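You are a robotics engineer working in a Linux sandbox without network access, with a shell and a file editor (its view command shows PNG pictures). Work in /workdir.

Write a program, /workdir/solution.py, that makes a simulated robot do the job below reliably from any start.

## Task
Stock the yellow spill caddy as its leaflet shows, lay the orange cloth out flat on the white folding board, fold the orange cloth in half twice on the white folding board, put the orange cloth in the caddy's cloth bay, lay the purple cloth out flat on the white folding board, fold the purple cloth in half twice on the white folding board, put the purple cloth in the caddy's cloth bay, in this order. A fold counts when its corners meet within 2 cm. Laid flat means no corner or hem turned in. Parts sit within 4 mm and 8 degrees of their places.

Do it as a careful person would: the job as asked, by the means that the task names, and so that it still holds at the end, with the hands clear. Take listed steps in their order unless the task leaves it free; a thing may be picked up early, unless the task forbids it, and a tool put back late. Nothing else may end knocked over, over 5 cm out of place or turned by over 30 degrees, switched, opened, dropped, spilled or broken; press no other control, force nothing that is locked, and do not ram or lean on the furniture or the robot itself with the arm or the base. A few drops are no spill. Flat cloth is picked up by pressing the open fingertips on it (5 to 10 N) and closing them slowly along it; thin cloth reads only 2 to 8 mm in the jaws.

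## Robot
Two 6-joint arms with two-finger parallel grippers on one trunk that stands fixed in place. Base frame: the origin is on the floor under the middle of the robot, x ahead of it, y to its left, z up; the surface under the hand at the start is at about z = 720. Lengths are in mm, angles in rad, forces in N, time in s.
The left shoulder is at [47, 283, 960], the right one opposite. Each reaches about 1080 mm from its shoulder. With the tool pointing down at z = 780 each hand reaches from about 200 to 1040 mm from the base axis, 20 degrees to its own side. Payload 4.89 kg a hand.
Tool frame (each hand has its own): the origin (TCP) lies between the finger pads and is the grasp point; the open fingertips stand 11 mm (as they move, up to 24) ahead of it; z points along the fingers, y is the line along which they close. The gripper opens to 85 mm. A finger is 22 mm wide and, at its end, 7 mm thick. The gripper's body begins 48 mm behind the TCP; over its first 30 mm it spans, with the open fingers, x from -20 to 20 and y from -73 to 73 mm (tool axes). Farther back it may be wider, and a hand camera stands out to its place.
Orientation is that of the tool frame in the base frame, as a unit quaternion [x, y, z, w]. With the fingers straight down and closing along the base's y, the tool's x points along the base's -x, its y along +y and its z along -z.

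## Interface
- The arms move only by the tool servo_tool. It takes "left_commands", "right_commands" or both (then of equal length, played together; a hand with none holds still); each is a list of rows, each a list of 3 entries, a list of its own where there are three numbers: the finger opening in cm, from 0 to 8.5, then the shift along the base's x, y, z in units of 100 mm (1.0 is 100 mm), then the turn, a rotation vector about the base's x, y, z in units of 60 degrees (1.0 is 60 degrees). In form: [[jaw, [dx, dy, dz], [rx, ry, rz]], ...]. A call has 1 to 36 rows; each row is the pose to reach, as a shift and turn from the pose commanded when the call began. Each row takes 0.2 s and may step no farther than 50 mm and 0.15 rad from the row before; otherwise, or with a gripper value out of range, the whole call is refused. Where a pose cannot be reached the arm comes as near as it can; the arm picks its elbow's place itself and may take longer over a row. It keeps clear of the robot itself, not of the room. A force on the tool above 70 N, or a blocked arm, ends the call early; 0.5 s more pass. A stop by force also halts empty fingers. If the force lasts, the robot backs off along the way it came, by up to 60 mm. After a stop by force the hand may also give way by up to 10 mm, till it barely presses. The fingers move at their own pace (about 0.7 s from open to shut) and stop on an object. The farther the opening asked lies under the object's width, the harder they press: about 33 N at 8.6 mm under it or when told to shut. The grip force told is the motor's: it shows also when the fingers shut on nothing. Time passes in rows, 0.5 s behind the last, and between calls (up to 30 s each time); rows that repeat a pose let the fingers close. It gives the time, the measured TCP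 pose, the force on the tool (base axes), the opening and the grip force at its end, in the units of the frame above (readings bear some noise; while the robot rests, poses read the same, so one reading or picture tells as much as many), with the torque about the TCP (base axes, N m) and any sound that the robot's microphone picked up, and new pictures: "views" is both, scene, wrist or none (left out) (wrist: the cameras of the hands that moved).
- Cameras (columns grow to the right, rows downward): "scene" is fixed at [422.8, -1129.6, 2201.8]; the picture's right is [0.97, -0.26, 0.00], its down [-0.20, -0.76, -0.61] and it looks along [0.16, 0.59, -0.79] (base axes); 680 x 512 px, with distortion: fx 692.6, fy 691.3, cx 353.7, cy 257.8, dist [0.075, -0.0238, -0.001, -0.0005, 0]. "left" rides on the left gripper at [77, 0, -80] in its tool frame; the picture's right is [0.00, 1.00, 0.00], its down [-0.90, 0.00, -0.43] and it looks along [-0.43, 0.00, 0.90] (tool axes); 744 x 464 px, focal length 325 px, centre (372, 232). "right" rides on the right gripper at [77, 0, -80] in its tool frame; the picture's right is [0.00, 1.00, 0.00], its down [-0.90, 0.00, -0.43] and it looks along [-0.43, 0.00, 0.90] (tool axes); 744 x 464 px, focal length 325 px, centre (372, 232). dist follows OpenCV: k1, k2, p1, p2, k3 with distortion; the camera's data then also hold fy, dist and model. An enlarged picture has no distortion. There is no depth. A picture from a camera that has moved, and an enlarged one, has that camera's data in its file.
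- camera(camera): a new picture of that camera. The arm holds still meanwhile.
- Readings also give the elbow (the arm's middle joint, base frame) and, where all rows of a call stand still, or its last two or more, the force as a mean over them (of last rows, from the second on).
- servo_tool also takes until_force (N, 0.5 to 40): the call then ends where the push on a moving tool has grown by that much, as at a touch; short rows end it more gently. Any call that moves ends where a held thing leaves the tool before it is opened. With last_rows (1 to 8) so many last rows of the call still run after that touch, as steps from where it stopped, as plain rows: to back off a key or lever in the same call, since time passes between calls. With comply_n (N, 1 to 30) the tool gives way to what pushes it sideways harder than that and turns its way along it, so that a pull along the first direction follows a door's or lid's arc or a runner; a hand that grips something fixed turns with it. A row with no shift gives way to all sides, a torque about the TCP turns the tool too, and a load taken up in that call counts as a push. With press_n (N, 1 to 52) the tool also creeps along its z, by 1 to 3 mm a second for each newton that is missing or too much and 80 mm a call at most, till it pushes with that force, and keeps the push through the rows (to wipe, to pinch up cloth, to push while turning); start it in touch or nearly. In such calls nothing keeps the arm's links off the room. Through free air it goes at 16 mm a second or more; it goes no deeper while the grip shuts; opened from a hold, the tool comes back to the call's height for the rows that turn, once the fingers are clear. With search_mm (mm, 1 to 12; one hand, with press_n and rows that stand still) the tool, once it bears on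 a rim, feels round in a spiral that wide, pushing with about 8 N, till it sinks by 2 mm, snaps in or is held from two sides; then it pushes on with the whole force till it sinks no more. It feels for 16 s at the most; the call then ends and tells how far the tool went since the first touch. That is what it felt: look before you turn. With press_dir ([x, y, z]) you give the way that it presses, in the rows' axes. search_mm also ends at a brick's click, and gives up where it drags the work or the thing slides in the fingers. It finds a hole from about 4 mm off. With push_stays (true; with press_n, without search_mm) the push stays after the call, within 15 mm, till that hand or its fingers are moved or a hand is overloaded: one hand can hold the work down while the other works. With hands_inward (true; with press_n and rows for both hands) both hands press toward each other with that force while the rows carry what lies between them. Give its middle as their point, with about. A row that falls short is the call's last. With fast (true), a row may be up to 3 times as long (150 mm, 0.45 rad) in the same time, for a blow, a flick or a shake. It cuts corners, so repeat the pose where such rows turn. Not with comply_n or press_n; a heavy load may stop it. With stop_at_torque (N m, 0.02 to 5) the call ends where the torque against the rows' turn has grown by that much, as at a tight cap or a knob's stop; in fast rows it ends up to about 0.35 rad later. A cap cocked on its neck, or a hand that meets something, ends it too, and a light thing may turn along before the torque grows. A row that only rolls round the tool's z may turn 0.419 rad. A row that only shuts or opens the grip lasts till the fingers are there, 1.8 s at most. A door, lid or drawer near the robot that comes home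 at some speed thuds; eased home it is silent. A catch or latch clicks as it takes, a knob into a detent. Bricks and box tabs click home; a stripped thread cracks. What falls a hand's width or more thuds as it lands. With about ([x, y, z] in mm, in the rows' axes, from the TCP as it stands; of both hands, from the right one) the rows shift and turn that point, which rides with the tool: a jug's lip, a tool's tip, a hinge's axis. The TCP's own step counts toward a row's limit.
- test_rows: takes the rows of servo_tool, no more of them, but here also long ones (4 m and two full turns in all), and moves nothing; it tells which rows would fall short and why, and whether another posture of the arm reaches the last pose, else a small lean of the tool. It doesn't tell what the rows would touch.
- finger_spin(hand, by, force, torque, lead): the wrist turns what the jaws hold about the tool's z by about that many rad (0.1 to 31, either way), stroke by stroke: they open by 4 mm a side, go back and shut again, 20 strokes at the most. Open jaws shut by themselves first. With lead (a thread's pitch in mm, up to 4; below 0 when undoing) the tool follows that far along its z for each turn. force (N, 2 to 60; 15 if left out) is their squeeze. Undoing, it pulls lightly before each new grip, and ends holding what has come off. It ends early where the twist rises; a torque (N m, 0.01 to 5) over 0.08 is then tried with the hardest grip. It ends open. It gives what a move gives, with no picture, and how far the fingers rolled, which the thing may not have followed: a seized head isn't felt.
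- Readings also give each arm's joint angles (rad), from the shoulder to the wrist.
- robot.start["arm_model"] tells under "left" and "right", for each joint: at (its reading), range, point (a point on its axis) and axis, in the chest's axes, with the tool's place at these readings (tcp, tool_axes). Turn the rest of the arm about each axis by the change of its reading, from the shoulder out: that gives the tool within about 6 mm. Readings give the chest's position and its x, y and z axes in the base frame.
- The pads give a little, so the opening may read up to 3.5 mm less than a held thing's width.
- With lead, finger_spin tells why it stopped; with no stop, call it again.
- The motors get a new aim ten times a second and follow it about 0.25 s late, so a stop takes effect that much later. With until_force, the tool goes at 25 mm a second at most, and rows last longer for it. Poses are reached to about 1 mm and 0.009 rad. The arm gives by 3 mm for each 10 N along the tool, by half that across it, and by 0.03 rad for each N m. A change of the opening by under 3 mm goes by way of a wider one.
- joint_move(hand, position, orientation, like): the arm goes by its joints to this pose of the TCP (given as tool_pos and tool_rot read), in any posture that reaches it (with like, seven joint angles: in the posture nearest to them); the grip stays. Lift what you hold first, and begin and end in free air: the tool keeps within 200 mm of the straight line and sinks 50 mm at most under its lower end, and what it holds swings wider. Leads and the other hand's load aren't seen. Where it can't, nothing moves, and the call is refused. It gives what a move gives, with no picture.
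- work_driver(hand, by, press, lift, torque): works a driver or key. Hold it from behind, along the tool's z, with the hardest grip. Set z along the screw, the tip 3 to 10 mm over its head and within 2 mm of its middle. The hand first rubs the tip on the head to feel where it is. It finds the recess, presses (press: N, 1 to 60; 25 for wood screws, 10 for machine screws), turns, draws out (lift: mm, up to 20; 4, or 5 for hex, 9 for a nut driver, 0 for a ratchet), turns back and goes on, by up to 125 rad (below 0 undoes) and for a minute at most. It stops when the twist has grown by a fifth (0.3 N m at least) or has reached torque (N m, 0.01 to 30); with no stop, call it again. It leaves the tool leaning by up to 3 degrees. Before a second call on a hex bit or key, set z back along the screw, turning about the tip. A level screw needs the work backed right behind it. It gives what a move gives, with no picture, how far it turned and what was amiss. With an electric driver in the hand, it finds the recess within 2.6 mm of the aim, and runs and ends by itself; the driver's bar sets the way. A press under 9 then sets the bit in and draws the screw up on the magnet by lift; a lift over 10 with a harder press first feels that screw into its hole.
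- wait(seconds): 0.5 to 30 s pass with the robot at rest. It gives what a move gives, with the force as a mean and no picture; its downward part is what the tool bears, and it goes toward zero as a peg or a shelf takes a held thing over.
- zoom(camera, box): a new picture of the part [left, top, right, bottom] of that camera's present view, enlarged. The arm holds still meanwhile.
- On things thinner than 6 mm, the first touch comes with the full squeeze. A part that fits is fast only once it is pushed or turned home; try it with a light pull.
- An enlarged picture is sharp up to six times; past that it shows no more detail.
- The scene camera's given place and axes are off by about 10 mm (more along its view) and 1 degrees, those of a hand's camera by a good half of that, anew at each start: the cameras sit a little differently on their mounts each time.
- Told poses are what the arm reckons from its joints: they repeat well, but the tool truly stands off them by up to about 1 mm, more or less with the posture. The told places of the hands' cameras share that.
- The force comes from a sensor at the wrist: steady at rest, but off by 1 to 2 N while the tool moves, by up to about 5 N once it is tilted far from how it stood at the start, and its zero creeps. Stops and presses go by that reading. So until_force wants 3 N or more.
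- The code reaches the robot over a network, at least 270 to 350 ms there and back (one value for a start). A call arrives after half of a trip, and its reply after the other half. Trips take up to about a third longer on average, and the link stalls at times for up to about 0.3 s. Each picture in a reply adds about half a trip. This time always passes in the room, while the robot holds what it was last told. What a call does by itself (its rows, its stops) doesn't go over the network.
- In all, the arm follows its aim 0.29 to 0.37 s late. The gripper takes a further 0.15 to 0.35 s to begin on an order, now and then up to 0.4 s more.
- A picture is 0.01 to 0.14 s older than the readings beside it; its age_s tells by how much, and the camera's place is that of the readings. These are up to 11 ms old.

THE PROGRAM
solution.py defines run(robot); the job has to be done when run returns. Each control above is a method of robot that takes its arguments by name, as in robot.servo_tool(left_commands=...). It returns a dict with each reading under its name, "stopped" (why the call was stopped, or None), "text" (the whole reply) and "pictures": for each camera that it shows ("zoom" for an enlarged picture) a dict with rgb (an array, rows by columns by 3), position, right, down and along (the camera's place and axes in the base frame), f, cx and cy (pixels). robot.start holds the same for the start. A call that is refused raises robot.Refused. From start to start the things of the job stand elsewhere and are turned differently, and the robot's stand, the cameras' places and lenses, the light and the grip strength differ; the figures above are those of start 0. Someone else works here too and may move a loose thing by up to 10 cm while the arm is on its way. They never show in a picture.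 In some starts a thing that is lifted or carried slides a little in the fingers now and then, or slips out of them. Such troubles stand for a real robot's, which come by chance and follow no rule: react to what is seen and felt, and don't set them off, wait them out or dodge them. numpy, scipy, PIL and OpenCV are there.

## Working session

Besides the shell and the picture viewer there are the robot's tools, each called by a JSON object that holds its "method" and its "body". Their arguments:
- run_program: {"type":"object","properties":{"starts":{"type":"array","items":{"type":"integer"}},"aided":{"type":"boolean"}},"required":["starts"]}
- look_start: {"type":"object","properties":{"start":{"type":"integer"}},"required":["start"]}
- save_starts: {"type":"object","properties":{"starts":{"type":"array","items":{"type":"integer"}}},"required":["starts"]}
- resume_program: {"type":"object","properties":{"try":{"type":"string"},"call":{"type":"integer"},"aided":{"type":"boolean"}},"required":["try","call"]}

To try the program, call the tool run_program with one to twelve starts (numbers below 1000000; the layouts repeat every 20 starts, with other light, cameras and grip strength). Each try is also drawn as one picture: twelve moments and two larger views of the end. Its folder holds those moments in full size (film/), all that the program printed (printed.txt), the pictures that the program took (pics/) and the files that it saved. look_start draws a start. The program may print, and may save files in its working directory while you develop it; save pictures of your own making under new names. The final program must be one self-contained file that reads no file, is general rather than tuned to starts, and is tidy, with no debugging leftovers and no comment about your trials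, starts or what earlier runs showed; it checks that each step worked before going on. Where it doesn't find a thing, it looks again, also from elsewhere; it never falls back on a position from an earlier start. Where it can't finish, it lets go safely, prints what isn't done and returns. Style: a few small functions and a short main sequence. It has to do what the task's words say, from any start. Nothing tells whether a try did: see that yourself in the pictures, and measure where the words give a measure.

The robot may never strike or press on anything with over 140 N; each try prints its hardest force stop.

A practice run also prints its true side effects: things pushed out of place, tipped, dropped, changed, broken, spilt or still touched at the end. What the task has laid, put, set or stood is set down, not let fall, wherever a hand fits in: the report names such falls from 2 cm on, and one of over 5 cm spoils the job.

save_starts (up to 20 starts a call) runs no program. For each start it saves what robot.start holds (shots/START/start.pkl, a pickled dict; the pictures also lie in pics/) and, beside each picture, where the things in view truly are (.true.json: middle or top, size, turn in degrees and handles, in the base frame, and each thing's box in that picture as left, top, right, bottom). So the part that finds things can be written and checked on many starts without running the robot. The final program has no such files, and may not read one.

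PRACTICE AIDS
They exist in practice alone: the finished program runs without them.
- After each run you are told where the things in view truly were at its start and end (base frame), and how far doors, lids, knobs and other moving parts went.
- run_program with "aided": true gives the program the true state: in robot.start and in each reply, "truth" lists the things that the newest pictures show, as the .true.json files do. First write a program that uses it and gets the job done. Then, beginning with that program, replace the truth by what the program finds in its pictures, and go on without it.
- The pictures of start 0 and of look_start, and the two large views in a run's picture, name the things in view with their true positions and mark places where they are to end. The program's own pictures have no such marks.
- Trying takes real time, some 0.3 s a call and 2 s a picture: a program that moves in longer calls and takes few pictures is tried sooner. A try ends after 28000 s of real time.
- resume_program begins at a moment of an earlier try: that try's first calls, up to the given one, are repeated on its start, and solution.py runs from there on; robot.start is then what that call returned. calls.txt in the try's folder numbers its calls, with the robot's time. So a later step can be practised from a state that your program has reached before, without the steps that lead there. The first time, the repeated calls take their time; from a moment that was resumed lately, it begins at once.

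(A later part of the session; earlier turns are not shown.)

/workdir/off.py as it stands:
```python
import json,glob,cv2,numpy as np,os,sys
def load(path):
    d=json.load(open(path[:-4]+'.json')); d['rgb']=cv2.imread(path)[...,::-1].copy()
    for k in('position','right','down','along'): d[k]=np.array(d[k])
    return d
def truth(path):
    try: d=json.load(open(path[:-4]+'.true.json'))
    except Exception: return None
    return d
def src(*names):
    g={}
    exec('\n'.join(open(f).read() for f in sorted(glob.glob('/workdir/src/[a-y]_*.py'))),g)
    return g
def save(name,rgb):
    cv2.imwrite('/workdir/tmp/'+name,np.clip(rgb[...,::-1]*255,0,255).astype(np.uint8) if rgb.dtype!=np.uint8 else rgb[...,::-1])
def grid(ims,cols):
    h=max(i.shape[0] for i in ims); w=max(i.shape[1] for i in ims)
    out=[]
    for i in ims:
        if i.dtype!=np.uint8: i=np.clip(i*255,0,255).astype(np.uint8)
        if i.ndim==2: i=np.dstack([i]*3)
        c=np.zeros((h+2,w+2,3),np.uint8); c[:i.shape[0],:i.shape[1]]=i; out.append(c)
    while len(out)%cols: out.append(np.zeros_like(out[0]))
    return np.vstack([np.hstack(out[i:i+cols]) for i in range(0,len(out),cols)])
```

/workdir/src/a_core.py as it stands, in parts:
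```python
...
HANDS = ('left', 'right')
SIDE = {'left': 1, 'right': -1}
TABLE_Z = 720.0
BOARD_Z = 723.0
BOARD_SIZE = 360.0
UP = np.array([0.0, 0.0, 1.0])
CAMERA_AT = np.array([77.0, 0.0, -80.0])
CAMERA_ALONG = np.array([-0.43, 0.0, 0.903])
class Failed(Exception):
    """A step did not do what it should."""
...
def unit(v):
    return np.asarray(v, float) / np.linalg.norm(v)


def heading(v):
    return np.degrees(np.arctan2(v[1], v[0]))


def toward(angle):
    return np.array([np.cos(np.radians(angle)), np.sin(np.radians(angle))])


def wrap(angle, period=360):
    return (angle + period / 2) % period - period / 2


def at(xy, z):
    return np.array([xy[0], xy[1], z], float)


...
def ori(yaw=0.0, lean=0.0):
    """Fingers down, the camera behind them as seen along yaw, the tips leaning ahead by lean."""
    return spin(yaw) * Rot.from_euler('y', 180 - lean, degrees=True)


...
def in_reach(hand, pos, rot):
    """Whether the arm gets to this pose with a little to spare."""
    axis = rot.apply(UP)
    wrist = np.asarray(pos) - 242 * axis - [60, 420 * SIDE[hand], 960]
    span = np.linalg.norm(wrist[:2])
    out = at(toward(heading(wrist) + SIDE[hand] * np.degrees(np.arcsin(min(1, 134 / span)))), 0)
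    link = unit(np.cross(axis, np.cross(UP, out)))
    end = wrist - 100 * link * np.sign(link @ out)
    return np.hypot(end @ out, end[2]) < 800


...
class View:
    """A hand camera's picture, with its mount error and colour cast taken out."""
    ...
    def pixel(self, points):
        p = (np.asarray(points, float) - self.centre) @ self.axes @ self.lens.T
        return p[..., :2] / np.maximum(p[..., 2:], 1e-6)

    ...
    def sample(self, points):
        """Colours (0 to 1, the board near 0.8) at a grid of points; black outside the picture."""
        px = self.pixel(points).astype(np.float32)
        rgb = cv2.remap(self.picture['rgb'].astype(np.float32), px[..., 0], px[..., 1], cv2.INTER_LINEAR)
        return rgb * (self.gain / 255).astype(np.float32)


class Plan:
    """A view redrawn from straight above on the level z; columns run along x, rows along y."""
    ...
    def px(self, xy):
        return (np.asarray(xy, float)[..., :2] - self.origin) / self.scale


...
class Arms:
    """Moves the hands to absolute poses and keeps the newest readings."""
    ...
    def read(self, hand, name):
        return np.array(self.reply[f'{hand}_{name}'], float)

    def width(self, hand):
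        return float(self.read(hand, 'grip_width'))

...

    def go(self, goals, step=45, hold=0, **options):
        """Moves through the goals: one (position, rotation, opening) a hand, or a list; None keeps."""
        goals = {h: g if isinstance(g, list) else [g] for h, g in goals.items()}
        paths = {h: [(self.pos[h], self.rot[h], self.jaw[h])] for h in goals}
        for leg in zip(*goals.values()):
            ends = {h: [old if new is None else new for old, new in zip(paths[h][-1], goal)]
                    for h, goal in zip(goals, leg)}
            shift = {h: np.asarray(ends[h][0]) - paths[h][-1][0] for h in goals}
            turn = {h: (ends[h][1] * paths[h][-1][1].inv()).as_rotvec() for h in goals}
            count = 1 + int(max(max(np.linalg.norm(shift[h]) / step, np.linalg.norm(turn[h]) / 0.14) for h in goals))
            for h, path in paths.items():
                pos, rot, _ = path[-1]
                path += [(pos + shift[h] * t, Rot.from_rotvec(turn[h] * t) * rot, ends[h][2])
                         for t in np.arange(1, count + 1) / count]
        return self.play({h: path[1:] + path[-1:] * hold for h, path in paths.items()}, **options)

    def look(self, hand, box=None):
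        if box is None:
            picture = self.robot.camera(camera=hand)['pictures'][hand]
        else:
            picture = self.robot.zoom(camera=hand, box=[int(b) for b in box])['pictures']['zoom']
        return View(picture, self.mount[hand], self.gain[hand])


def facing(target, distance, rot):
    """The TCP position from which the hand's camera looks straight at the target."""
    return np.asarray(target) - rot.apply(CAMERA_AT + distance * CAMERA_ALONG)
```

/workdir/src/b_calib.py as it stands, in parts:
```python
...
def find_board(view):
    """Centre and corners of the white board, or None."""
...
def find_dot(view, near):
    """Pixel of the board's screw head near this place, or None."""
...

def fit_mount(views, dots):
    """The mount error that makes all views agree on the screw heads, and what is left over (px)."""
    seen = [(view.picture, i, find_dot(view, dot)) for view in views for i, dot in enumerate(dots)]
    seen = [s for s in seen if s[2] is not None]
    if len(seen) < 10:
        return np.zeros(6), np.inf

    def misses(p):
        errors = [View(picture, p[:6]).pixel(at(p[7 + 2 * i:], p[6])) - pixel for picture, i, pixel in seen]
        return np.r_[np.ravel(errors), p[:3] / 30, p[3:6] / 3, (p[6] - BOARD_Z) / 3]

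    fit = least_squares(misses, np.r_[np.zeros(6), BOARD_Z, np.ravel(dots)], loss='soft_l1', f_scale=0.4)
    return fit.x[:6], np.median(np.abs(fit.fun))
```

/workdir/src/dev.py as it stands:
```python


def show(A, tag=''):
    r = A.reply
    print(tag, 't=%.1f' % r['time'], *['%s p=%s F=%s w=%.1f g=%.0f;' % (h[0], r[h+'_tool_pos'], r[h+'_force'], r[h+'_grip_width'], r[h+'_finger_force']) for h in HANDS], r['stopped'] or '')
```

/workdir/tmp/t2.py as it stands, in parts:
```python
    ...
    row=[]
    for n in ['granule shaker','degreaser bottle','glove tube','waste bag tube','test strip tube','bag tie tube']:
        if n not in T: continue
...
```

View /workdir/tmp/m.png

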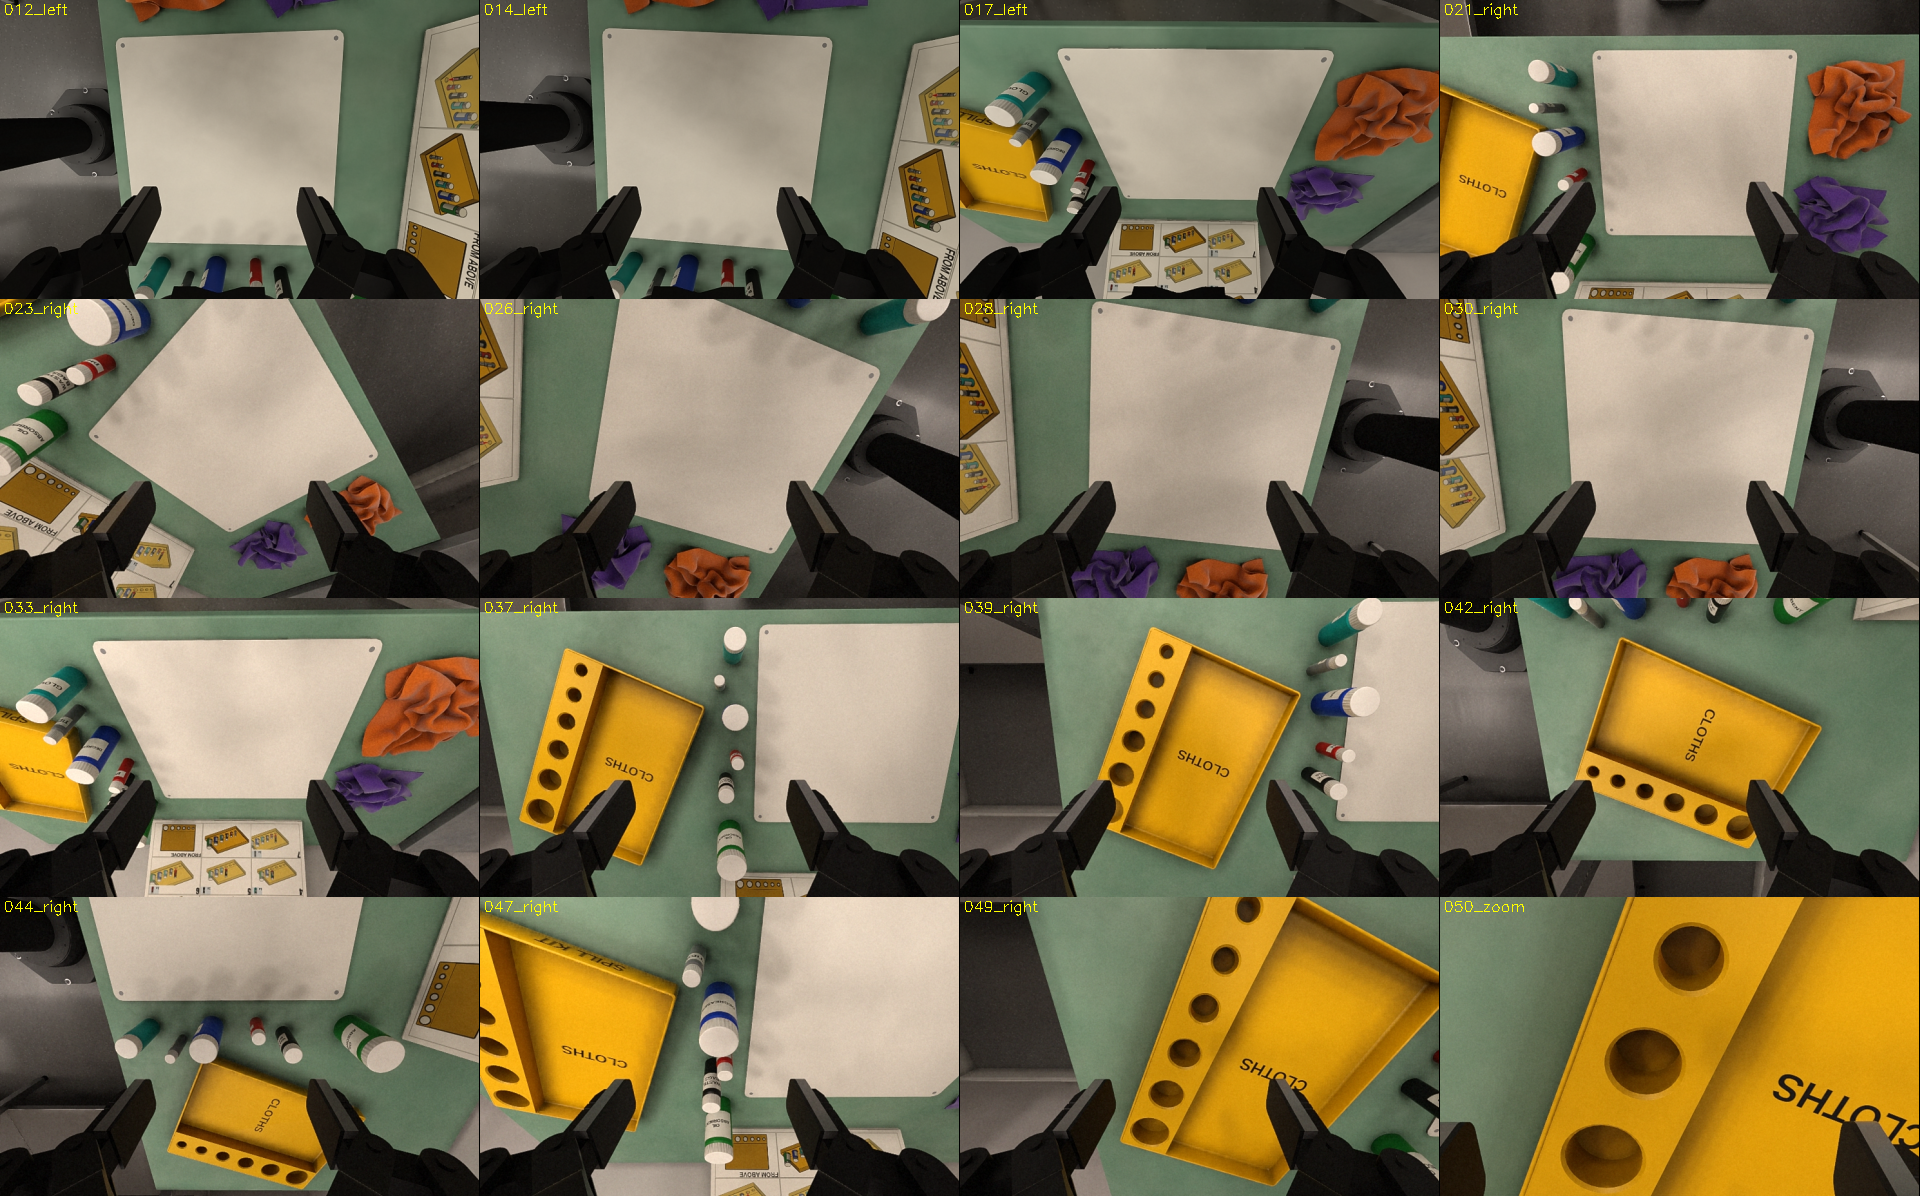

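View /workdir/tmp/caddy0.png

```text
The path /workdir/tmp/caddy0.png does not exist. Please provide a valid path.
```

```bash
cd /workdir; sed -i "s/^    return d\ndef src/XX/" off.py; python3 - <<'E'
s=open('/workdir/off.py').read().replace("""    except Exception: return None
    return d""","""    except Exception: return None
    return d['things'] if isinstance(d,dict) else d""")
open('/workdir/off.py','w').write(s)
E
python3 tmp/t2.py && python3 -c "
import cv2,numpy as np
a=cv2.imread('tmp/m.png'); b=cv2.imread('tmp/caddy0.png'); b=cv2.resize(b,(a.shape[0],a.shape[0])); cv2.imwrite('tmp/m.png',np.hstack([a,b])); print(a.shape)"
```

```text
board 358.75 359.25
board 362.0 361.25
board 358.5 358.25
(666, 1452, 3)
```

View /workdir/tmp/m.png

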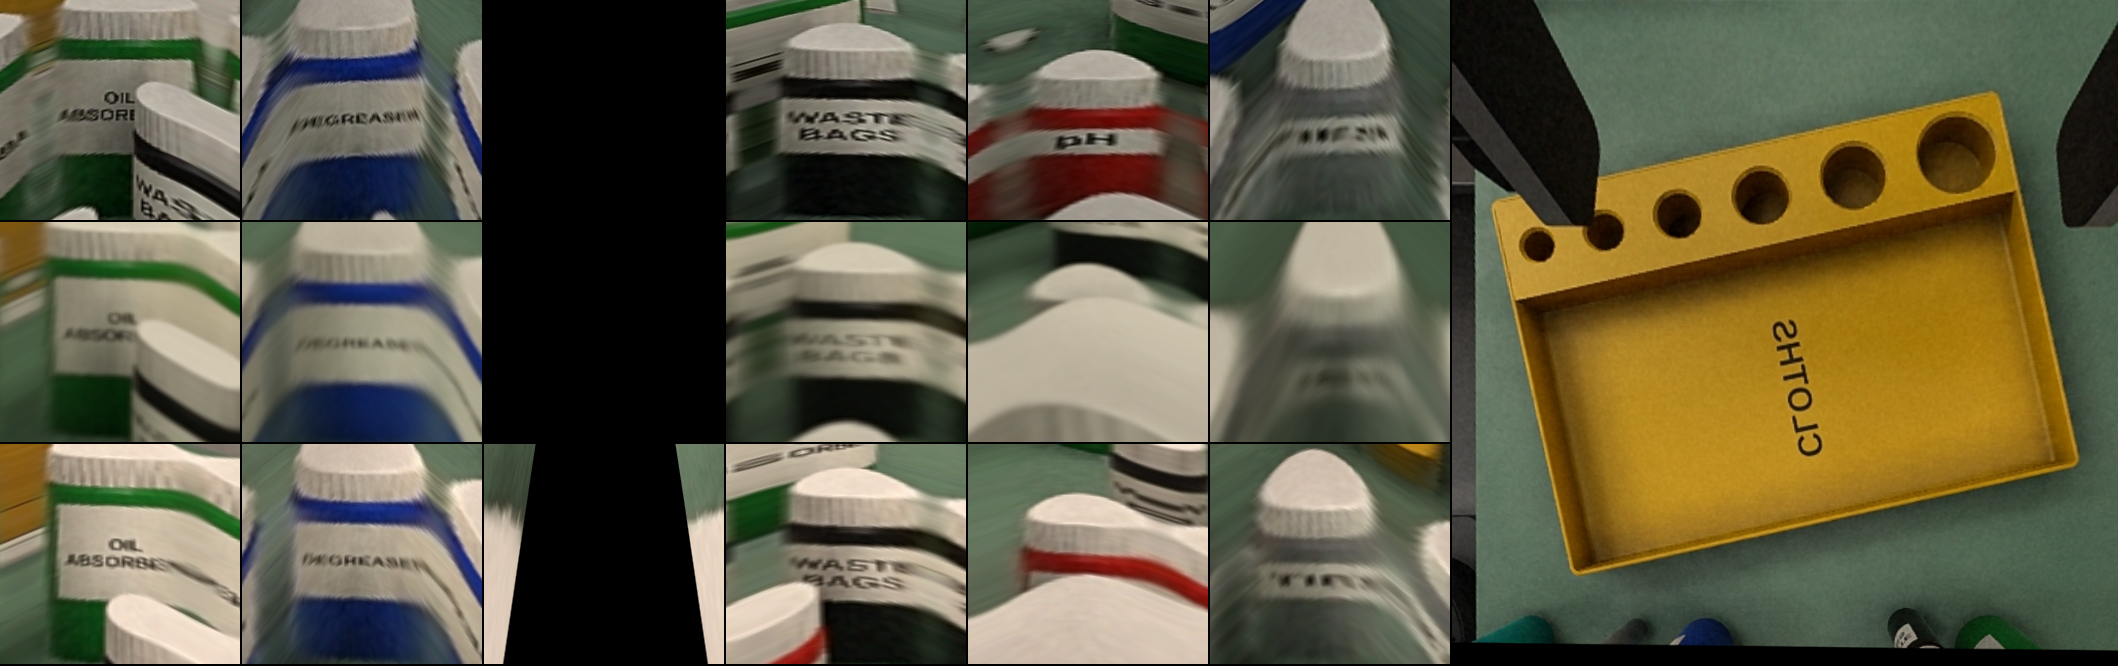

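```bash
cd /workdir; python3 - <<'E'
s=open('/workdir/src/b_calib.py').read()
i=s.index('def fit_mount')
s=s[:i]+'''def fit_mount(views, dots):
    """The mount error that makes all views agree on the board's four screw heads, or None."""
    seen = [(view.picture, i, find_dot(view, dot)) for view in views for i, dot in enumerate(dots)]
    seen = [s for s in seen if s[2] is not None]
    middle = dots.mean(axis=0)
    bearings = heading(dots[0] - middle) + 90 * np.round((heading((dots - middle).T) - heading(dots[0] - middle)) / 90)

    def misses(p):
        places = p[6:9] + [at(DOT_RADIUS * toward(b + p[9]), 0) for b in bearings]
        errors = [View(picture, p[:6]).pixel(places[i]) - pixel for picture, i, pixel in seen]
        return np.r_[np.ravel(errors), p[:3] / 40, p[3:6] / 3, (p[8] - BOARD_Z) / 2]

    fit = least_squares(misses, np.r_[np.zeros(6), middle, BOARD_Z, 0], loss='soft_l1', f_scale=0.4)
    fit = least_squares(misses, fit.x, loss='cauchy', f_scale=0.4)
    return fit.x[:6] if (np.abs(fit.fun[:-7]) < 0.8).sum() >= 20 else None
'''
open('/workdir/src/b_calib.py','w').write(s)
s=open('/workdir/src/a_core.py').read().replace("BOARD_SIZE = 360.0\n","BOARD_SIZE = 360.0\nDOT_RADIUS = 237.5\n")
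open('/workdir/src/a_core.py','w').write(s)
E
cat > tmp/t3.py <<'EOF'
import sys; sys.path.insert(0,'/workdir')
from off import *
globals().update(src())
from scipy.optimize import minimize
from scipy.ndimage import map_coordinates
np.set_printoptions(precision=2,suppress=True,linewidth=200)
for st in (0,3,7):
    F=[f for f in sorted(glob.glob(f'/workdir/runs/035_start{st}/pics/*_right.png')) if '000_' not in f]
    V=[View(load(f)) for f in F]; b=find_board(V[0]); dots=b[0]+(b[1]-b[0])*0.93
    m=fit_mount(V[:6],dots); print(m, fit_mount([V[i] for i in (0,1,2,5)],dots))
    V=[View(load(f),m) for f in F]
    T={t['name']:t for t in truth(f'/workdir/shots/{st}/pics/000_scene.png')}; t=T['spill caddy']
    c=np.array(t['centre'][:2]); u=toward(t['yaw']+90); v=toward(t['yaw'])
    for k in (6,7,8,11):
        P=Plan(V[k],c,230,750,0.5); g=cv2.GaussianBlur(P.rgb[...,0],(0,0),1)
        out=[]
        for u0,r0 in [(128,24.5),(63,20),(5,17.5),(-46,15),(-95,12),(-140,10)]:
            a=np.linspace(0,2*np.pi,48,endpoint=False); n=np.c_[np.cos(a),np.sin(a)]
            def sc(p):
                q=c+p[0]*u+p[1]*v
                s=lambda r: map_coordinates(g,P.px(q+r*n).T[::-1],order=1)
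                return -np.mean(np.clip(s(p[2]+1)-s(p[2]-1),-.1,.15))
            best=min(((sc([u0+i,88+j,r0+l]),u0+i,88+j,r0+l) for i in range(-7,8) for j in range(-6,7) for l in(-1,0,1)))
            f=minimize(sc,best[1:],method='Nelder-Mead',options=dict(initial_simplex=np.array(best[1:])+np.r_[np.zeros((1,3)),np.eye(3)]))
            out.append('%6.1f %4.1f %4.1f (%.2f)'%(*f.x,-f.fun))
        print(st,k,' | '.join(out))
EOF
python3 tmp/t3.py
```

```text
[-0.95  2.82 16.53 -0.03  0.52  0.02] [-0.96  2.89 16.45 -0.04  0.51 -0.  ]
0 6  128.0 88.0 24.5 (0.15) |   61.0 87.0 20.0 (0.15) |    1.0 87.0 16.5 (0.15) |  -53.0 87.0 14.0 (0.15) | -101.0 86.0 12.0 (0.15) | -143.0 85.0 10.0 (0.15)
0 7  128.5 88.8 24.8 (0.12) |   62.0 89.0 20.0 (0.15) |    3.0 88.0 17.5 (0.15) |  -52.0 89.0 15.0 (0.15) |  -99.0 87.0 12.0 (0.15) | -143.0 88.0 11.0 (0.15)
0 8  129.0 88.0 24.5 (0.15) |   62.0 87.0 20.0 (0.15) |    3.0 87.0 16.5 (0.15) |  -51.0 86.0 14.0 (0.15) |  -98.2 85.3 12.1 (0.13) | -143.0 87.0 11.0 (0.15)
0 11  128.0 89.0 24.5 (0.15) |   62.0 88.0 20.0 (0.15) |    1.7 89.0 17.6 (0.15) |  -51.0 87.0 14.0 (0.15) |  -96.7 87.1 11.3 (0.09) | -147.0 82.0  9.0 (0.00)
[ -2.68  -4.04 -11.87   0.01   0.02   0.11] [ -2.58  -3.85 -11.88   0.03   0.     0.14]
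3 6  128.0 87.6 24.5 (0.09) |   62.0 87.0 20.0 (0.15) |    2.0 87.0 16.5 (0.15) |  -52.0 86.0 14.0 (0.15) |  -99.0 86.0 11.0 (0.15) | -143.0 87.0  9.0 (0.15)
3 7  127.9 87.9 24.9 (0.15) |   62.0 86.7 19.8 (0.15) |    2.0 87.0 16.5 (0.15) |  -52.0 87.0 14.0 (0.15) | -100.0 87.0 12.0 (0.15) | -143.0 87.0 10.0 (0.15)
3 8  130.0 86.6 24.0 (0.11) |   62.0 86.6 20.1 (0.15) |    3.0 87.0 16.5 (0.15) |  -52.0 87.0 14.0 (0.15) |  -99.0 87.0 11.0 (0.15) | -143.0 88.0 10.0 (0.15)
3 11  127.4 87.9 24.0 (0.15) |   61.0 87.0 20.0 (0.15) |    1.0 88.0 16.5 (0.15) |  -52.0 87.0 14.0 (0.15) | -100.0 87.0 12.0 (0.15) | -143.0 87.0 10.0 (0.15)
[ 7.79  5.16 -0.24  0.28 -0.81  0.34] [ 7.8   5.04 -0.28  0.28 -0.8   0.35]
7 6  127.0 90.0 24.5 (0.15) |   61.0 89.0 20.0 (0.15) |    1.0 89.0 17.5 (0.15) |  -53.0 88.0 14.0 (0.15) | -100.0 88.0 11.0 (0.15) | -143.0 88.0  9.0 (0.15)
7 7  128.2 89.0 24.2 (0.07) |   61.6 89.5 20.6 (0.15) |    2.0 89.0 17.5 (0.15) |  -52.0 89.0 15.0 (0.15) | -100.0 88.0 12.0 (0.15) | -143.0 88.0 10.0 (0.15)
7 8  127.9 90.0 24.8 (0.11) |   62.0 89.0 20.0 (0.15) |    3.0 88.0 16.5 (0.15) |  -51.0 88.0 14.0 (0.15) | -100.0 89.0 12.0 (0.15) | -143.0 88.0 10.0 (0.15)
7 11  127.9 90.9 24.0 (0.15) |   61.0 90.0 20.0 (0.15) |    2.0 90.0 16.5 (0.15) |  -52.0 90.0 15.0 (0.15) | -100.0 89.0 12.0 (0.15) | -137.9 89.3  8.6 (0.12)
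```

```bash
cd /workdir; cat > src/c_parts.py <<'EOF'


# ---------------------------------------------------------------- finding the caddy and the tubes

CADDY_TOP = 750.0
CADDY_HALF = np.array([165.0, 122.0])
HOLE_ROW = 88.0
BAY_ROW = -31.0
CAP_HEIGHT = 15.0
LABEL_HALF_ANGLE = 70.0
# In the leaflet's order; hole is the place of the tube's hole along the caddy.
Tube = namedtuple('Tube', 'name radius height hole colour')
TUBES = [Tube('granule shaker', 23.5, 105, 128.5, (0.10, 0.30, 0.12)),
         Tube('degreaser bottle', 19.0, 95, 62.0, (0.08, 0.15, 0.42)),
         Tube('glove tube', 16.0, 85, 2.0, (0.08, 0.35, 0.35)),
         Tube('waste bag tube', 13.0, 85, -52.0, (0.08, 0.08, 0.08)),
         Tube('test strip tube', 10.5, 70, -100.0, (0.45, 0.08, 0.08)),
         Tube('bag tie tube', 8.5, 75, -143.0, (0.30, 0.31, 0.32))]


class Caddy(namedtuple('Caddy', 'centre yaw')):
    """Pose of the caddy; yaw points along the holes toward the largest."""

    def place(self, along, across):
        return self.centre + along * toward(self.yaw) + across * toward(self.yaw - 90)


def slopes(image, soft, blur=1.0):
    """Two channels of unit arrows toward the brighter side, shorter where the slope is under soft."""
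    smooth = cv2.GaussianBlur(image.astype(np.float32), (0, 0), blur)
    arrows = np.dstack(np.gradient(smooth)[::-1])
    return arrows / np.sqrt((arrows ** 2).sum(axis=2, keepdims=True) + np.float32(soft ** 2))


def match(arrows, shape):
    """For each pixel, how well (up to 1) the arrows fit the edges of a bright shape centred there."""
    edges = np.dstack(np.gradient(cv2.GaussianBlur(shape.astype(np.float32), (0, 0), 0.6))[::-1])
    edges /= np.linalg.norm(edges, axis=2).sum()
    return sum(cv2.filter2D(arrows[..., i], -1, edges[..., i], borderType=cv2.BORDER_CONSTANT) for i in (0, 1))


def round_shape(radius):
    steps = np.arange(-int(radius) - 4, int(radius) + 5)
    return np.clip(radius + 0.5 - np.hypot(*np.meshgrid(steps, steps)), 0, 1)


def peak(score):
    """Value and sub-pixel place (column, row) of the highest score."""
    row, col = np.unravel_index(score[1:-1, 1:-1].argmax(), np.subtract(score.shape, 2))
    patch = score[row:row + 3, col:col + 3]
    shift = [(a - c) / (2 * min(a - 2 * b + c, -1e-9)) for a, b, c in (patch[1], patch[:, 1])]
    return float(patch[1, 1]), np.array([col + 1, row + 1]) + np.clip(shift, -0.5, 0.5)


def yellowness(rgb):
    return np.maximum(np.minimum(rgb[..., 0], 1.5 * rgb[..., 1]) - rgb[..., 2], 0)


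def caddy_shape(yaw, scale):
    """The caddy's top face as a plan shows it."""
    steps = np.arange(-int(212 / scale), int(212 / scale) + 1) * scale
    grid = np.dstack(np.meshgrid(steps, steps))
    along, across = grid @ toward(yaw), grid @ toward(yaw - 90)
    depth = np.minimum(CADDY_HALF[0] - np.abs(along), CADDY_HALF[1] - np.abs(across))
    depth = np.minimum(depth, np.maximum(np.abs(along) - 160, np.abs(across - BAY_ROW) - 86))
    for tube in TUBES:
        depth = np.minimum(depth, np.hypot(along - tube.hole, across - HOLE_ROW) - tube.radius - 1.5)
    return np.clip(depth / scale + 0.5, 0, 1)


def find_caddy(view, near, least=0.3):
    """The caddy's pose, or None."""
    caddy = Caddy(near, 0.0)
    for scale, half, turns in ((3.0, 400, np.arange(-180, 180, 2.5)), (1.2, 230, np.arange(-2, 2.1, 0.25))):
        plan = Plan(view, caddy.centre, half, CADDY_TOP, scale)
        arrows = slopes(yellowness(plan.rgb), 0.015, 0.7)
        score, spot, yaw = max(((*peak(match(arrows, caddy_shape(yaw, scale))), yaw) for yaw in caddy.yaw + turns),
                               key=lambda found: found[0])
        caddy = Caddy(plan.xy(spot), yaw)
    DEBUG['caddy'] = score
    return caddy if score > least else None


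def find_hole(view, tube, near):
    """Centre of the tube's empty hole, if it shows within a few mm of this place; else None."""
    plan = Plan(view, near, tube.radius + 12, CADDY_TOP - 1.5, 0.4)
    score, spot = peak(-match(slopes(yellowness(plan.rgb), 0.012, 1.5), round_shape((tube.radius + 1.2) / 0.4)))
    DEBUG['hole'] = score
    return plan.xy(spot) if score > 0.5 and np.linalg.norm(plan.xy(spot) - near) < 6 else None


def tube_wall(view, tube, xy, bearings, heights):
    """The tube's wall unrolled: a row a height, a column a bearing."""
    angle, z = np.meshgrid(np.radians(bearings), heights)
    return view.sample(np.dstack([xy[0] + tube.radius * np.cos(angle), xy[1] + tube.radius * np.sin(angle), z]))


def find_tube(view, tube, near, half, foot=TABLE_Z):
    """Where the tube stands upright within half of this place, or None."""
    scale = 0.5 if half < 80 else 1.0
    plan = Plan(view, near, half + tube.radius, foot + tube.height, scale)
    pale = plan.rgb.min(axis=2)
    inner = round_shape(0.8 * tube.radius / scale)
    white = cv2.filter2D(np.clip(pale / 0.55, 0, 1), -1, inner / inner.sum())
    scores = match(slopes(pale, 0.012 * scale, 0.7 / scale), round_shape((tube.radius + CAP_EXTRA) / scale)) * white ** 2
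    found = []
    for _ in range(3):
        score, spot = peak(scores)
        xy = plan.xy(spot)
        cv2.circle(scores, np.int32(spot), int(tube.radius / scale), 0, -1)
        wall = tube_wall(view, tube, xy, heading(view.centre[:2] - xy) + np.arange(-30, 31, 10),
                         foot + tube.height - CAP_HEIGHT - np.arange(3, 9))
        band = np.median(wall.reshape(-1, 3), axis=0)
        misfit = np.linalg.norm(unit(band + 0.05) - unit(np.add(tube.colour, 0.05)))
        found.append((score - min(misfit, 0.3), xy, score, band))
    DEBUG['tube'] = found
    score, xy = max(found, key=lambda f: f[0])[:2]
    return xy if score > 0.4 else None
CAP_EXTRA = 0.0
DEBUG = {}
EOF
sed -i 's/^import cv2$/from collections import namedtuple\n\nimport cv2/' src/a_core.py
cat > tmp/t4.py <<'EOF'
import sys,time; sys.path.insert(0,'/workdir')
from off import *
G=src(); globals().update(G)
np.set_printoptions(precision=2,suppress=True,linewidth=200)
for st in (0,3,7):
    F=[f for f in sorted(glob.glob(f'/workdir/runs/035_start{st}/pics/*_right.png')) if '000_' not in f]
    V=[View(load(f)) for f in F]; b=find_board(V[0]); dots=b[0]+(b[1]-b[0])*0.93
    m=fit_mount(V[:6],dots); w=np.median(Plan(V[0],b[0],120,723,4).rgb.reshape(-1,3),axis=0); print('white',w)
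    V=[View(load(f),m,0.8/w) for f in F]
    T={t['name']:t for t in truth(f'/workdir/shots/{st}/pics/000_scene.png')}; t=T['spill caddy']
    for k in (6,8,11):
        t0=time.time(); c=find_caddy(V[k],np.array([830,-400.])); print(k,c.centre-t['centre'][:2],c.yaw-t['yaw']-90,'%.2f %.1fs'%(DEBUG['caddy'],time.time()-t0),end=' ')
        for tb in TUBES:
            p=c.place(tb.hole,HOLE_ROW); h=find_hole(V[k],tb,p)
            print('--' if h is None else np.array([(h-p)@toward(c.yaw),(h-p)@toward(c.yaw-90)]).round(1),'%.2f'%DEBUG['hole'],end=' ')
        print()
    for tb in TUBES:
        print(tb.name[:8],end=' ')
        for k in (9,):
            xy=find_tube(V[k],tb,[800,-200],300); f=sorted(DEBUG['tube'],key=lambda f:-f[0])
            print(None if xy is None else xy-T[tb.name]['centre'][:2] if tb.name in T else xy,'%.2f %.2f'%(f[0][0],f[1][0]),f[0][3],end=' ')
            for e in (-1,-.5,0,.5,1,1.5):
                G['CAP_EXTRA']=e; find_tube(V[k],tb,f[0][1],20); print('%.2f'%DEBUG['tube'][0][2],end=' ')
            G['CAP_EXTRA']=0
        print()
EOF
python3 tmp/t4.py
```

```text
white [0.65 0.62 0.57]
6 [-1.5   0.15] -0.5 0.79 3.1s [2.7 0.2] 0.96 [2.2 0.2] 0.97 [2.3 0.3] 0.98 [2.2 0.3] 0.98 [2.2 0.4] 0.98 [2.2 0.4] 0.98 
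8 [-0.7  -0.09] -0.25 0.85 3.1s [ 2.3 -0. ] 0.95 [ 1.9 -0.3] 0.97 [ 2.1 -0.5] 0.97 [ 2.2 -0.6] 0.98 [ 2.3 -1.2] 0.84 [ 2.1 -0.9] 0.98 
11 [-0.99 -1.35] 0.0 0.53 3.2s [ 2.3 -0.2] 0.96 [ 2.1 -0.9] 0.97 [ 2.1 -1.4] 0.97 [ 2.2 -1.8] 0.98 [ 2.6 -2.4] 0.54 -- -0.00 
granule  [-0.53 -0.19] 0.81 0.07 [0.07 0.25 0.08] 0.99 0.97 0.89 0.71 0.67 0.62 
degrease [-0.77  0.23] 0.84 0.21 [0.07 0.12 0.34] 0.99 0.98 0.93 0.76 0.69 0.67 
glove tu [0.12 1.  ] 0.84 0.34 [0.05 0.28 0.28] 0.99 0.98 0.92 0.72 0.57 0.49 
waste ba [-0.36 -0.88] 0.82 0.48 [0.05 0.05 0.04] 0.99 0.97 0.90 0.71 0.66 0.60 
test str [-0.54  1.07] 0.74 0.26 [0.37 0.13 0.11] 0.99 0.98 0.92 0.86 0.77 0.69 
bag tie  [ 0.23 -0.02] 0.80 0.61 [0.19 0.19 0.19] 0.99 0.97 0.90 0.68 0.67 0.62 
white [0.67 0.63 0.55]
6 [-1.12 -0.32] 0.0 0.74 3.1s [2.  0.2] 0.52 [ 1.4 -0. ] 0.94 [ 1.7 -0.1] 0.95 [2.1 0.2] 0.96 [ 2.3 -0.1] 0.96 [2.4 0. ] 0.97 
8 [-1.06 -0.65] 0.0 0.81 3.1s [ 2.2 -0.7] 0.62 [ 0.8 -0.8] 0.92 [ 1.9 -0.5] 0.95 [ 2.3 -0.3] 0.96 [ 2.5 -0.2] 0.95 [ 2.2 -0.3] 0.95 
11 [-0.8  -1.61] 0.0 0.81 3.1s [ 3.5 -0.9] 0.89 [ 1.3 -1.2] 0.94 [ 1.5 -1.4] 0.95 [ 1.8 -1.4] 0.97 [ 2.2 -1.4] 0.97 [ 2.5 -1.6] 0.98 
granule  [-0.42 -1.08] 0.91 0.23 [0.08 0.27 0.09] 0.99 0.99 0.97 0.93 0.83 0.77 
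degrease [0.05 0.15] 0.93 0.17 [0.05 0.1  0.31] 0.99 0.99 0.97 0.92 0.78 0.70 
glove tu [0.3  0.61] 0.94 0.32 [0.04 0.26 0.25] 0.99 0.99 0.99 0.97 0.89 0.64 
waste ba [-0.42 -0.53] 0.87 0.54 [0.05 0.06 0.03] 0.99 0.99 0.98 0.97 0.91 0.79 
test str [ 0.24 -0.09] 0.90 0.41 [0.3  0.06 0.04] 0.99 0.99 0.98 0.95 0.85 0.69 
bag tie  [0.3  0.01] 0.91 0.68 [0.23 0.23 0.22] 0.99 0.99 0.97 0.94 0.85 0.72 
white [0.77 0.7  0.63]
6 [-2.45 -1.58] -0.25 0.80 3.1s [ 2.5 -0. ] 0.94 [ 2.3 -0.1] 0.96 [ 2.4 -0.4] 0.97 [ 2.5 -0.4] 0.97 [ 2.7 -0.5] 0.98 [ 2.7 -0.5] 0.98 
8 [-0.74 -2.08] 0.0 0.79 3.1s [ 1.2 -0.1] 0.63 [ 1.  -0.5] 0.96 [ 1.4 -0.7] 0.97 [ 1.5 -1. ] 0.97 [ 1.6 -1.1] 0.98 [ 1.7 -1.4] 0.97 
11 [-1.75 -2.75] -0.25 0.66 3.2s [ 1.5 -1.3] 0.92 [ 1.4 -1.5] 0.95 [ 1.9 -1.7] 0.96 [ 2.3 -1.8] 0.97 [ 2.5 -1.9] 0.98 [ 2.7 -1.9] 0.64 
granule  [-1.19 -1.79] 0.85 0.18 [0.08 0.26 0.09] 0.99 0.98 0.92 0.75 0.70 0.65 
degrease [ 0.52 -0.18] 0.79 0.20 [0.09 0.14 0.35] 0.99 0.98 0.92 0.82 0.86 0.79 
glove tu [0.12 0.38] 0.84 0.25 [0.06 0.29 0.28] 0.99 0.98 0.93 0.75 0.68 0.67 
waste ba [-0.91 -1.08] 0.83 0.44 [0.07 0.07 0.06] 0.99 0.98 0.94 0.79 0.68 0.65 
test str [ 0.26 -1.28] 0.80 0.30 [0.35 0.09 0.08] 0.99 0.98 0.94 0.89 0.85 0.74 
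bag tie  [ 0.02 -0.31] 0.83 0.65 [0.18 0.19 0.19] 0.99 0.98 0.94 0.77 0.55 0.48 
```

```bash
cd /workdir; python3 - <<'E'
s=open('src/c_parts.py').read()
for a,b in [('128.5,','130.5,'),(' 62.0,',' 63.7,'),(' 2.0, (',' 4.0, ('),('-52.0','-50.0'),('-100.0','-97.7'),('-143.0','-140.7'),
  ('(0.10, 0.30, 0.12)','(0.08, 0.26, 0.09)'),('(0.08, 0.15, 0.42)','(0.07, 0.12, 0.34)'),('(0.08, 0.35, 0.35)','(0.05, 0.28, 0.28)'),('(0.08, 0.08, 0.08)','(0.06, 0.06, 0.05)'),('(0.45, 0.08, 0.08)','(0.35, 0.08, 0.07)'),('(0.30, 0.31, 0.32)','(0.20, 0.20, 0.20)'),
  ('tube.radius + CAP_EXTRA','tube.radius - 0.8'),('CAP_EXTRA = 0.0\n',''),
  ('''def find_caddy(view, near, least=0.3):
    """The caddy's pose, or None."""
    caddy = Caddy(near, 0.0)
    for scale, half, turns in ((3.0, 400, np.arange(-180, 180, 2.5)), (1.2, 230, np.arange(-2, 2.1, 0.25))):''',
   '''def find_caddy(view, caddy, spread=180):
    """The caddy's pose, turned from the given one by spread at most, or None."""
    for scale, half, turns in ((3.0, 330, np.arange(-spread, spread + 1, 3)), (1.5, 225, np.arange(-2, 2.1, 0.4))):'''),
  ('score > least','score > 0.3')]:
    assert a in s,a; s=s.replace(a,b)
s=s.replace('''DEBUG = {}''','''

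def find_label(view, tube, xy):
    """The bearing that the tube's label faces."""
    bearings = heading(view.centre[:2] - xy) + np.arange(-62, 63)
    rows = tube_wall(view, tube, xy, bearings, np.arange(TABLE_Z + 35, TABLE_Z + tube.height - 26, 0.5))
    pale = cv2.GaussianBlur(np.percentile(rows.min(axis=2), 80, axis=0)[None], (0, 0), 2)[0]
    rise = np.log((pale[12:] + 0.1) / (pale[:-12] + 0.1))
    edge = np.abs(rise).argmax()
    DEBUG['label'] = rise[edge]
    if abs(rise[edge]) < 0.2:
        return bearings[62] + (0 if pale.mean() > 0.3 else 180)
    return bearings[edge + 6] + np.sign(rise[edge]) * LABEL_HALF_ANGLE
DEBUG = {}''')
open('src/c_parts.py','w').write(s)

s=open('src/a_core.py').read()
s=s.replace('''    return np.hypot(end @ out, end[2]) < 800
''','''    return np.hypot(end @ out, end[2]) < 804


def drawn_in(hand, pos, rot):
    """This position, or the nearest one toward the shoulder that is in reach."""
    inward = at(unit(np.array([60, 420 * SIDE[hand]]) - pos[:2]), 0)
    return next(p for p in pos + np.arange(0, 600, 3)[:, None] * inward if in_reach(hand, p, rot))
''')
s=s.replace('''                path += [(pos + shift[h] * t, Rot.from_rotvec(turn[h] * t) * rot, ends[h][2])
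                         for t in np.arange(1, count + 1) / count]
''','''                for t in np.arange(1, count + 1) / count:
                    turned = Rot.from_rotvec(turn[h] * t) * rot
                    path.append((drawn_in(h, pos + shift[h] * t, turned), turned, ends[h][2]))
''')
s=s.replace("def go(self, goals, step=45,","def go(self, goals, step=40,")
s=s[:s.index('def facing')]+'''def viewpoint(hand, target, distance, yaw, lean):
    """The pose from which the hand's camera looks straight at the target, leaning more if it must."""
    for more in range(0, 40, 4):
        rot = ori(yaw, lean + more)
        pos = np.asarray(target) - rot.apply(CAMERA_AT + distance * CAMERA_ALONG)
        if in_reach(hand, pos, rot):
            break
    return at(pos, max(pos[2], SAFE_Z)), rot


def look_at(arms, hand, target, distance, yaw, lean):
    arms.go({hand: (*viewpoint(hand, target, distance, yaw, lean), None)}, hold=1)
    return arms.look(hand)


def park(arms, *hands):
    """Takes the hands straight up and then out of the way."""
    arms.go({h: [(at(arms.pos[h], max(arms.pos[h][2], SAFE_Z + 20)), None, None),
                 ([600, 400 * SIDE[h], 980], ori(), 85)] for h in hands})
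'''
s=s.replace("DOT_RADIUS = 237.5\n","DOT_RADIUS = 237.5\nSAFE_Z = 875.0\n")
open('src/a_core.py','w').write(s)
E
cat >> src/b_calib.py <<'EOF'


def calibrate(arms, hand):
    """Finds the board, and from it the hand camera's mount error and colour cast; gives the board's centre."""
    side = SIDE[hand]
    for spot in ([780, 0], [780, 150 * side], [700, -100 * side], [860, 0]):
        views = [look_at(arms, hand, at(spot, TABLE_Z), 390, -15 * side, -10)]
        board = find_board(views[0])
        if board is None:
            continue
        centre, corners = board
        for yaw, lean in ((-60, 8), (-110, -5), (-20, 20), (35, -10)):
            views.append(look_at(arms, hand, at(centre, BOARD_Z), 350, yaw * side, lean))
        mount = fit_mount(views, centre + 0.93 * (corners - centre))
        if mount is not None:
            arms.mount[hand] = mount
            white = np.median(Plan(views[0], centre, 120, BOARD_Z, 4).rgb.reshape(-1, 3), axis=0)
            arms.gain[hand] = 0.8 / white
            park(arms, hand)
            return find_board(View(views[0].picture, mount))[0]
    raise Failed('the folding board was not found')
EOF
cat > src/d_stock.py <<'EOF'


# ---------------------------------------------------------------- stocking the caddy

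GRIP_DEPTH = 8.0


def locate_caddy(arms):
    for spot, yaw in (([820, -420], -80), ([820, -420], 0), ([780, -520], -40), ([800, -250], -30)):
        view = look_at(arms, 'right', at(spot, CADDY_TOP), 350, yaw, -12)
        caddy = find_caddy(view, Caddy(np.array(spot, float), 0.0))
        if caddy is not None:
            return caddy
    raise Failed('the caddy was not found')


def locate_tube(arms, tube):
    for spot, yaw in (([800, -215], -90), ([800, -215], -20), ([800, -330], -70), ([800, -50], 20)):
        view = look_at(arms, 'right', at(spot, 790), 290, yaw, -5)
        xy = find_tube(view, tube, spot, 330)
        print('   overview', tube.name, xy, [round(f[0], 2) for f in DEBUG['tube']])
        if xy is not None:
            return xy
    raise Failed(f'the {tube.name} was not found')


def least_lean(poses):
    """The least lean with which the right hand reaches all these (position, yaw)."""
    for lean in range(0, 41, 4):
        if all(in_reach('right', pos, ori(yaw, lean)) for pos, yaw in poses):
            return lean
    raise Failed('a tube or its hole is out of reach')


def pick_tube(arms, tube, caddy):
    """Grips the tube by its cap; gives the hand's turn in the hole that sets the label as on the leaflet."""
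    top = TABLE_Z + tube.height
    xy = locate_tube(arms, tube)
    view = look_at(arms, 'right', at(xy, top - 20), 220, -45, 10)
    xy = find_tube(view, tube, xy, 25)
    if xy is None:
        raise Failed(f'the {tube.name} is no longer there')
    label = find_label(view, tube, xy)
    print('   label', round(label % 360 - 270), round(DEBUG['label'], 2), xy.round(1))
    turn = wrap(caddy.yaw + 180 - label)
    yaw = np.clip(caddy.yaw - turn, -20, 20)
    hole_yaw = caddy.yaw + np.clip(wrap(yaw + turn - caddy.yaw), -30, 30)
    hole = caddy.place(tube.hole, HOLE_ROW)
    lean = least_lean([(at(xy + [8, 0], top + 110), yaw), (at(hole + [8, 0], top + 110), hole_yaw)])
    rot, jaw = ori(yaw, lean), min(85, 2 * tube.radius + 26)
    arms.go({'right': (at(xy, max(top + 50, SAFE_Z - 15)), rot, jaw)}, hold=1)
    xy = find_tube(arms.look('right'), tube, xy, 12)
    if xy is None:
        raise Failed(f'the {tube.name} is no longer there')
    print('   close', xy.round(1), round(DEBUG['tube'][0][0], 2), 'lean', lean)
    arms.go({'right': [(at(xy, top + 35), rot, jaw), (at(xy, top - GRIP_DEPTH), rot, jaw)]}, step=25, hold=1)
    arms.go({'right': (at(xy, top - GRIP_DEPTH), rot, 0)}, hold=1)
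    show(arms, '   gripped')
    if abs(arms.width('right') + 1.5 - 2 * tube.radius) > 4:
        raise Failed(f'the {tube.name} was not gripped')
    arms.look('right')
    return ori(hole_yaw, lean)


def insert_tube(arms, tube, caddy, rot):
    grip_z = TABLE_Z + tube.height - GRIP_DEPTH
    hole = caddy.place(tube.hole, HOLE_ROW)
    back = hole - 25 * toward(caddy.yaw)
    arms.go({'right': [(arms.pos['right'] + 112 * UP, None, None), (at(back, grip_z + 112), rot, None)]}, step=30, hold=1)
    view = arms.look('right')
    caddy = find_caddy(view, caddy, 3)
    print('   caddy', caddy, round(DEBUG['caddy'], 2))
    seen = find_hole(view, tube, caddy.place(tube.hole, HOLE_ROW))
    print('   hole', hole.round(1), caddy.place(tube.hole, HOLE_ROW).round(1), seen, round(DEBUG['hole'], 2))
    hole = caddy.place(tube.hole, HOLE_ROW) if seen is None else seen
    arms.go({'right': [(at(hole, grip_z + 100), rot, None), (at(hole, grip_z + 42), rot, None)]}, step=25, hold=1)
    arms.look('right')
    arms.go({'right': (at(hole, grip_z - 4), rot, None)}, step=5, until_force=8)
    show(arms, '   down %.1f' % (arms.pos['right'][2] - grip_z))
    if arms.pos['right'][2] > grip_z + 10:
        arms.go({'right': (None, None, None)}, hold=3, press_n=12, press_dir=[0, 0, -1], search_mm=5)
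        show(arms, '   search %.1f' % (arms.pos['right'][2] - grip_z))
    arms.go({'right': (None, None, 2 * tube.radius + 16)}, hold=2)
    arms.go({'right': (at(arms.pos['right'], SAFE_Z + 10), None, None)}, step=30, hold=1)
    xy = find_tube(arms.look('right'), tube, hole, 15, TABLE_Z + 4)
    print('   in hole', None if xy is None else (xy - hole).round(1))


def stock_caddy(arms):
    caddy = locate_caddy(arms)
    for tube in TUBES:
        insert_tube(arms, tube, caddy, pick_tube(arms, tube, caddy))
EOF
cat > build.sh <<'EOF'
#!/bin/bash
# build.sh: sources + dev helpers + the run() given on stdin
cd /workdir; cat src/[a-y]_*.py src/dev.py - > solution.py; python3 -m py_compile solution.py
EOF
chmod +x build.sh; ./build.sh <<'EOF'
def run(robot):
    arms=Arms(robot)
    park(arms,*HANDS)
    print(calibrate(arms,'right'), arms.mount['right'].round(2), arms.gain['right'].round(3))
    stock_caddy(arms)
EOF
```

```text
(no output)
```

{"method": "run_program", "body": {"starts": [7], "aided": true}}

```text
start 7: the program crashed; ended at 48 s after 25 calls; force stops 0; side effects: sk granules is still touched; picture: runs/036_start7/film.png
truly, at the start (base frame, mm): spill caddy middle [845.0, -418.0, 735.0], turned -113.0 degrees; granule shaker middle [984.0, -198.0, 772.0], turned -77.0 degrees; degreaser bottle middle [756.0, -195.0, 767.0], turned -85.0 degrees; glove tube middle [652.0, -196.0, 762.0], turned -92.0 degrees; waste bag tube middle [876.0, -207.0, 762.0], turned -92.0 degrees; test strip tube middle [829.0, -188.0, 755.0], turned -73.0 degrees; bag tie tube middle [704.0, -217.0, 757.0], turned -93.0 degrees; orange cloth middle [704.0, 321.0, 736.0], its own corners [[745.0, 402.0, 721.0], [621.0, 398.0, 721.0],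 [648.0, 230.0, 724.0], [787.0, 245.0, 747.0]], 34% lying open; white folding board top [785.0, 30.0, 723.0], turned -90.0 degrees; caddy's cloth bay top [857.0, -390.0, 724.0], turned -113.0 degrees; purple cloth middle [919.0, 318.0, 733.0], its own corners [[958.0, 425.0, 732.0], [866.0, 414.0, 721.0], [864.0, 229.0, 721.0], [1009.0, 255.0, 721.0]], 34% lying open
truly, at the end (base frame, mm): spill caddy middle [845.0, -418.0, 735.0], turned -113.0 degrees; granule shaker middle [908.0, -543.0, 883.0], turned -111.0 degrees; degreaser bottle middle [756.0, -195.0, 767.0], turned -85.0 degrees; glove tube middle [652.0, -196.0, 762.0], turned -92.0 degrees; waste bag tube middle [876.0, -207.0, 762.0], turned -92.0 degrees; test strip tube middle [829.0, -188.0, 755.0], turned -73.0 degrees; bag tie tube middle [704.0, -217.0, 757.0], turned -93.0 degrees; orange cloth middle [704.0, 321.0, 736.0], its own corners [[745.0, 402.0, 721.0], [621.0, 398.0, 721.0], [648.0, 230.0, 724.0], [787.0, 245.0, 747.0]], 34% lying open; white folding board top [785.0, 30.0, 723.0], turned -90.0 degrees; caddy's cloth bay top [857.0, -390.0, 724.0], turned -113.0 degrees; purple cloth middle [919.0, 318.0, 733.0], its own corners [[958.0, 425.0, 732.0], [866.0, 414.0, 721.0], [864.0, 229.0, 721.0], [1009.0, 255.0, 721.0]], 34% lying open
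[784.47973633  27.77876282] [ 6.99  5.24 -0.02  0.31 -0.66  0.13] [1.    1.093 1.22 ]
   overview granule shaker [ 982.26901482 -199.78417206] [np.float64(0.91), 0.26, 0.13]
   label -79 1.29 [ 982.9 -199.1]
   close [ 982.3 -199.8] 0.8 lean 20
   gripped t=42.4 l p=[599.8, 400.0, 980.0] F=[0.7, -0.2, -0.1] w=85.2 g=0; r p=[982.5, -199.6, 817.5] F=[-0.6, 0.5, 0.6] w=46.8 g=22; 
   caddy None 0.29
Traceback (most recent call last):
  File "solution.py", line 523, in run
    stock_caddy(arms)
    ~~~~~~~~~~~^^^^^^
  File "solution.py", line 513, in stock_caddy
    insert_tube(arms, tube, caddy, pick_tube(arms, tube, caddy))
    ~~~~~~~~~~~^^^^^^^^^^^^^^^^^^^^^^^^^^^^^^^^^^^^^^^^^^^^^^^^^
  File "solution.py", line 494, in insert_tube
    seen = find_hole(view, tube, caddy.place(tube.hole, HOLE_ROW))
                                 ^^^^^^^^^^^
AttributeError: 'NoneType' object has no attribute 'place'
```

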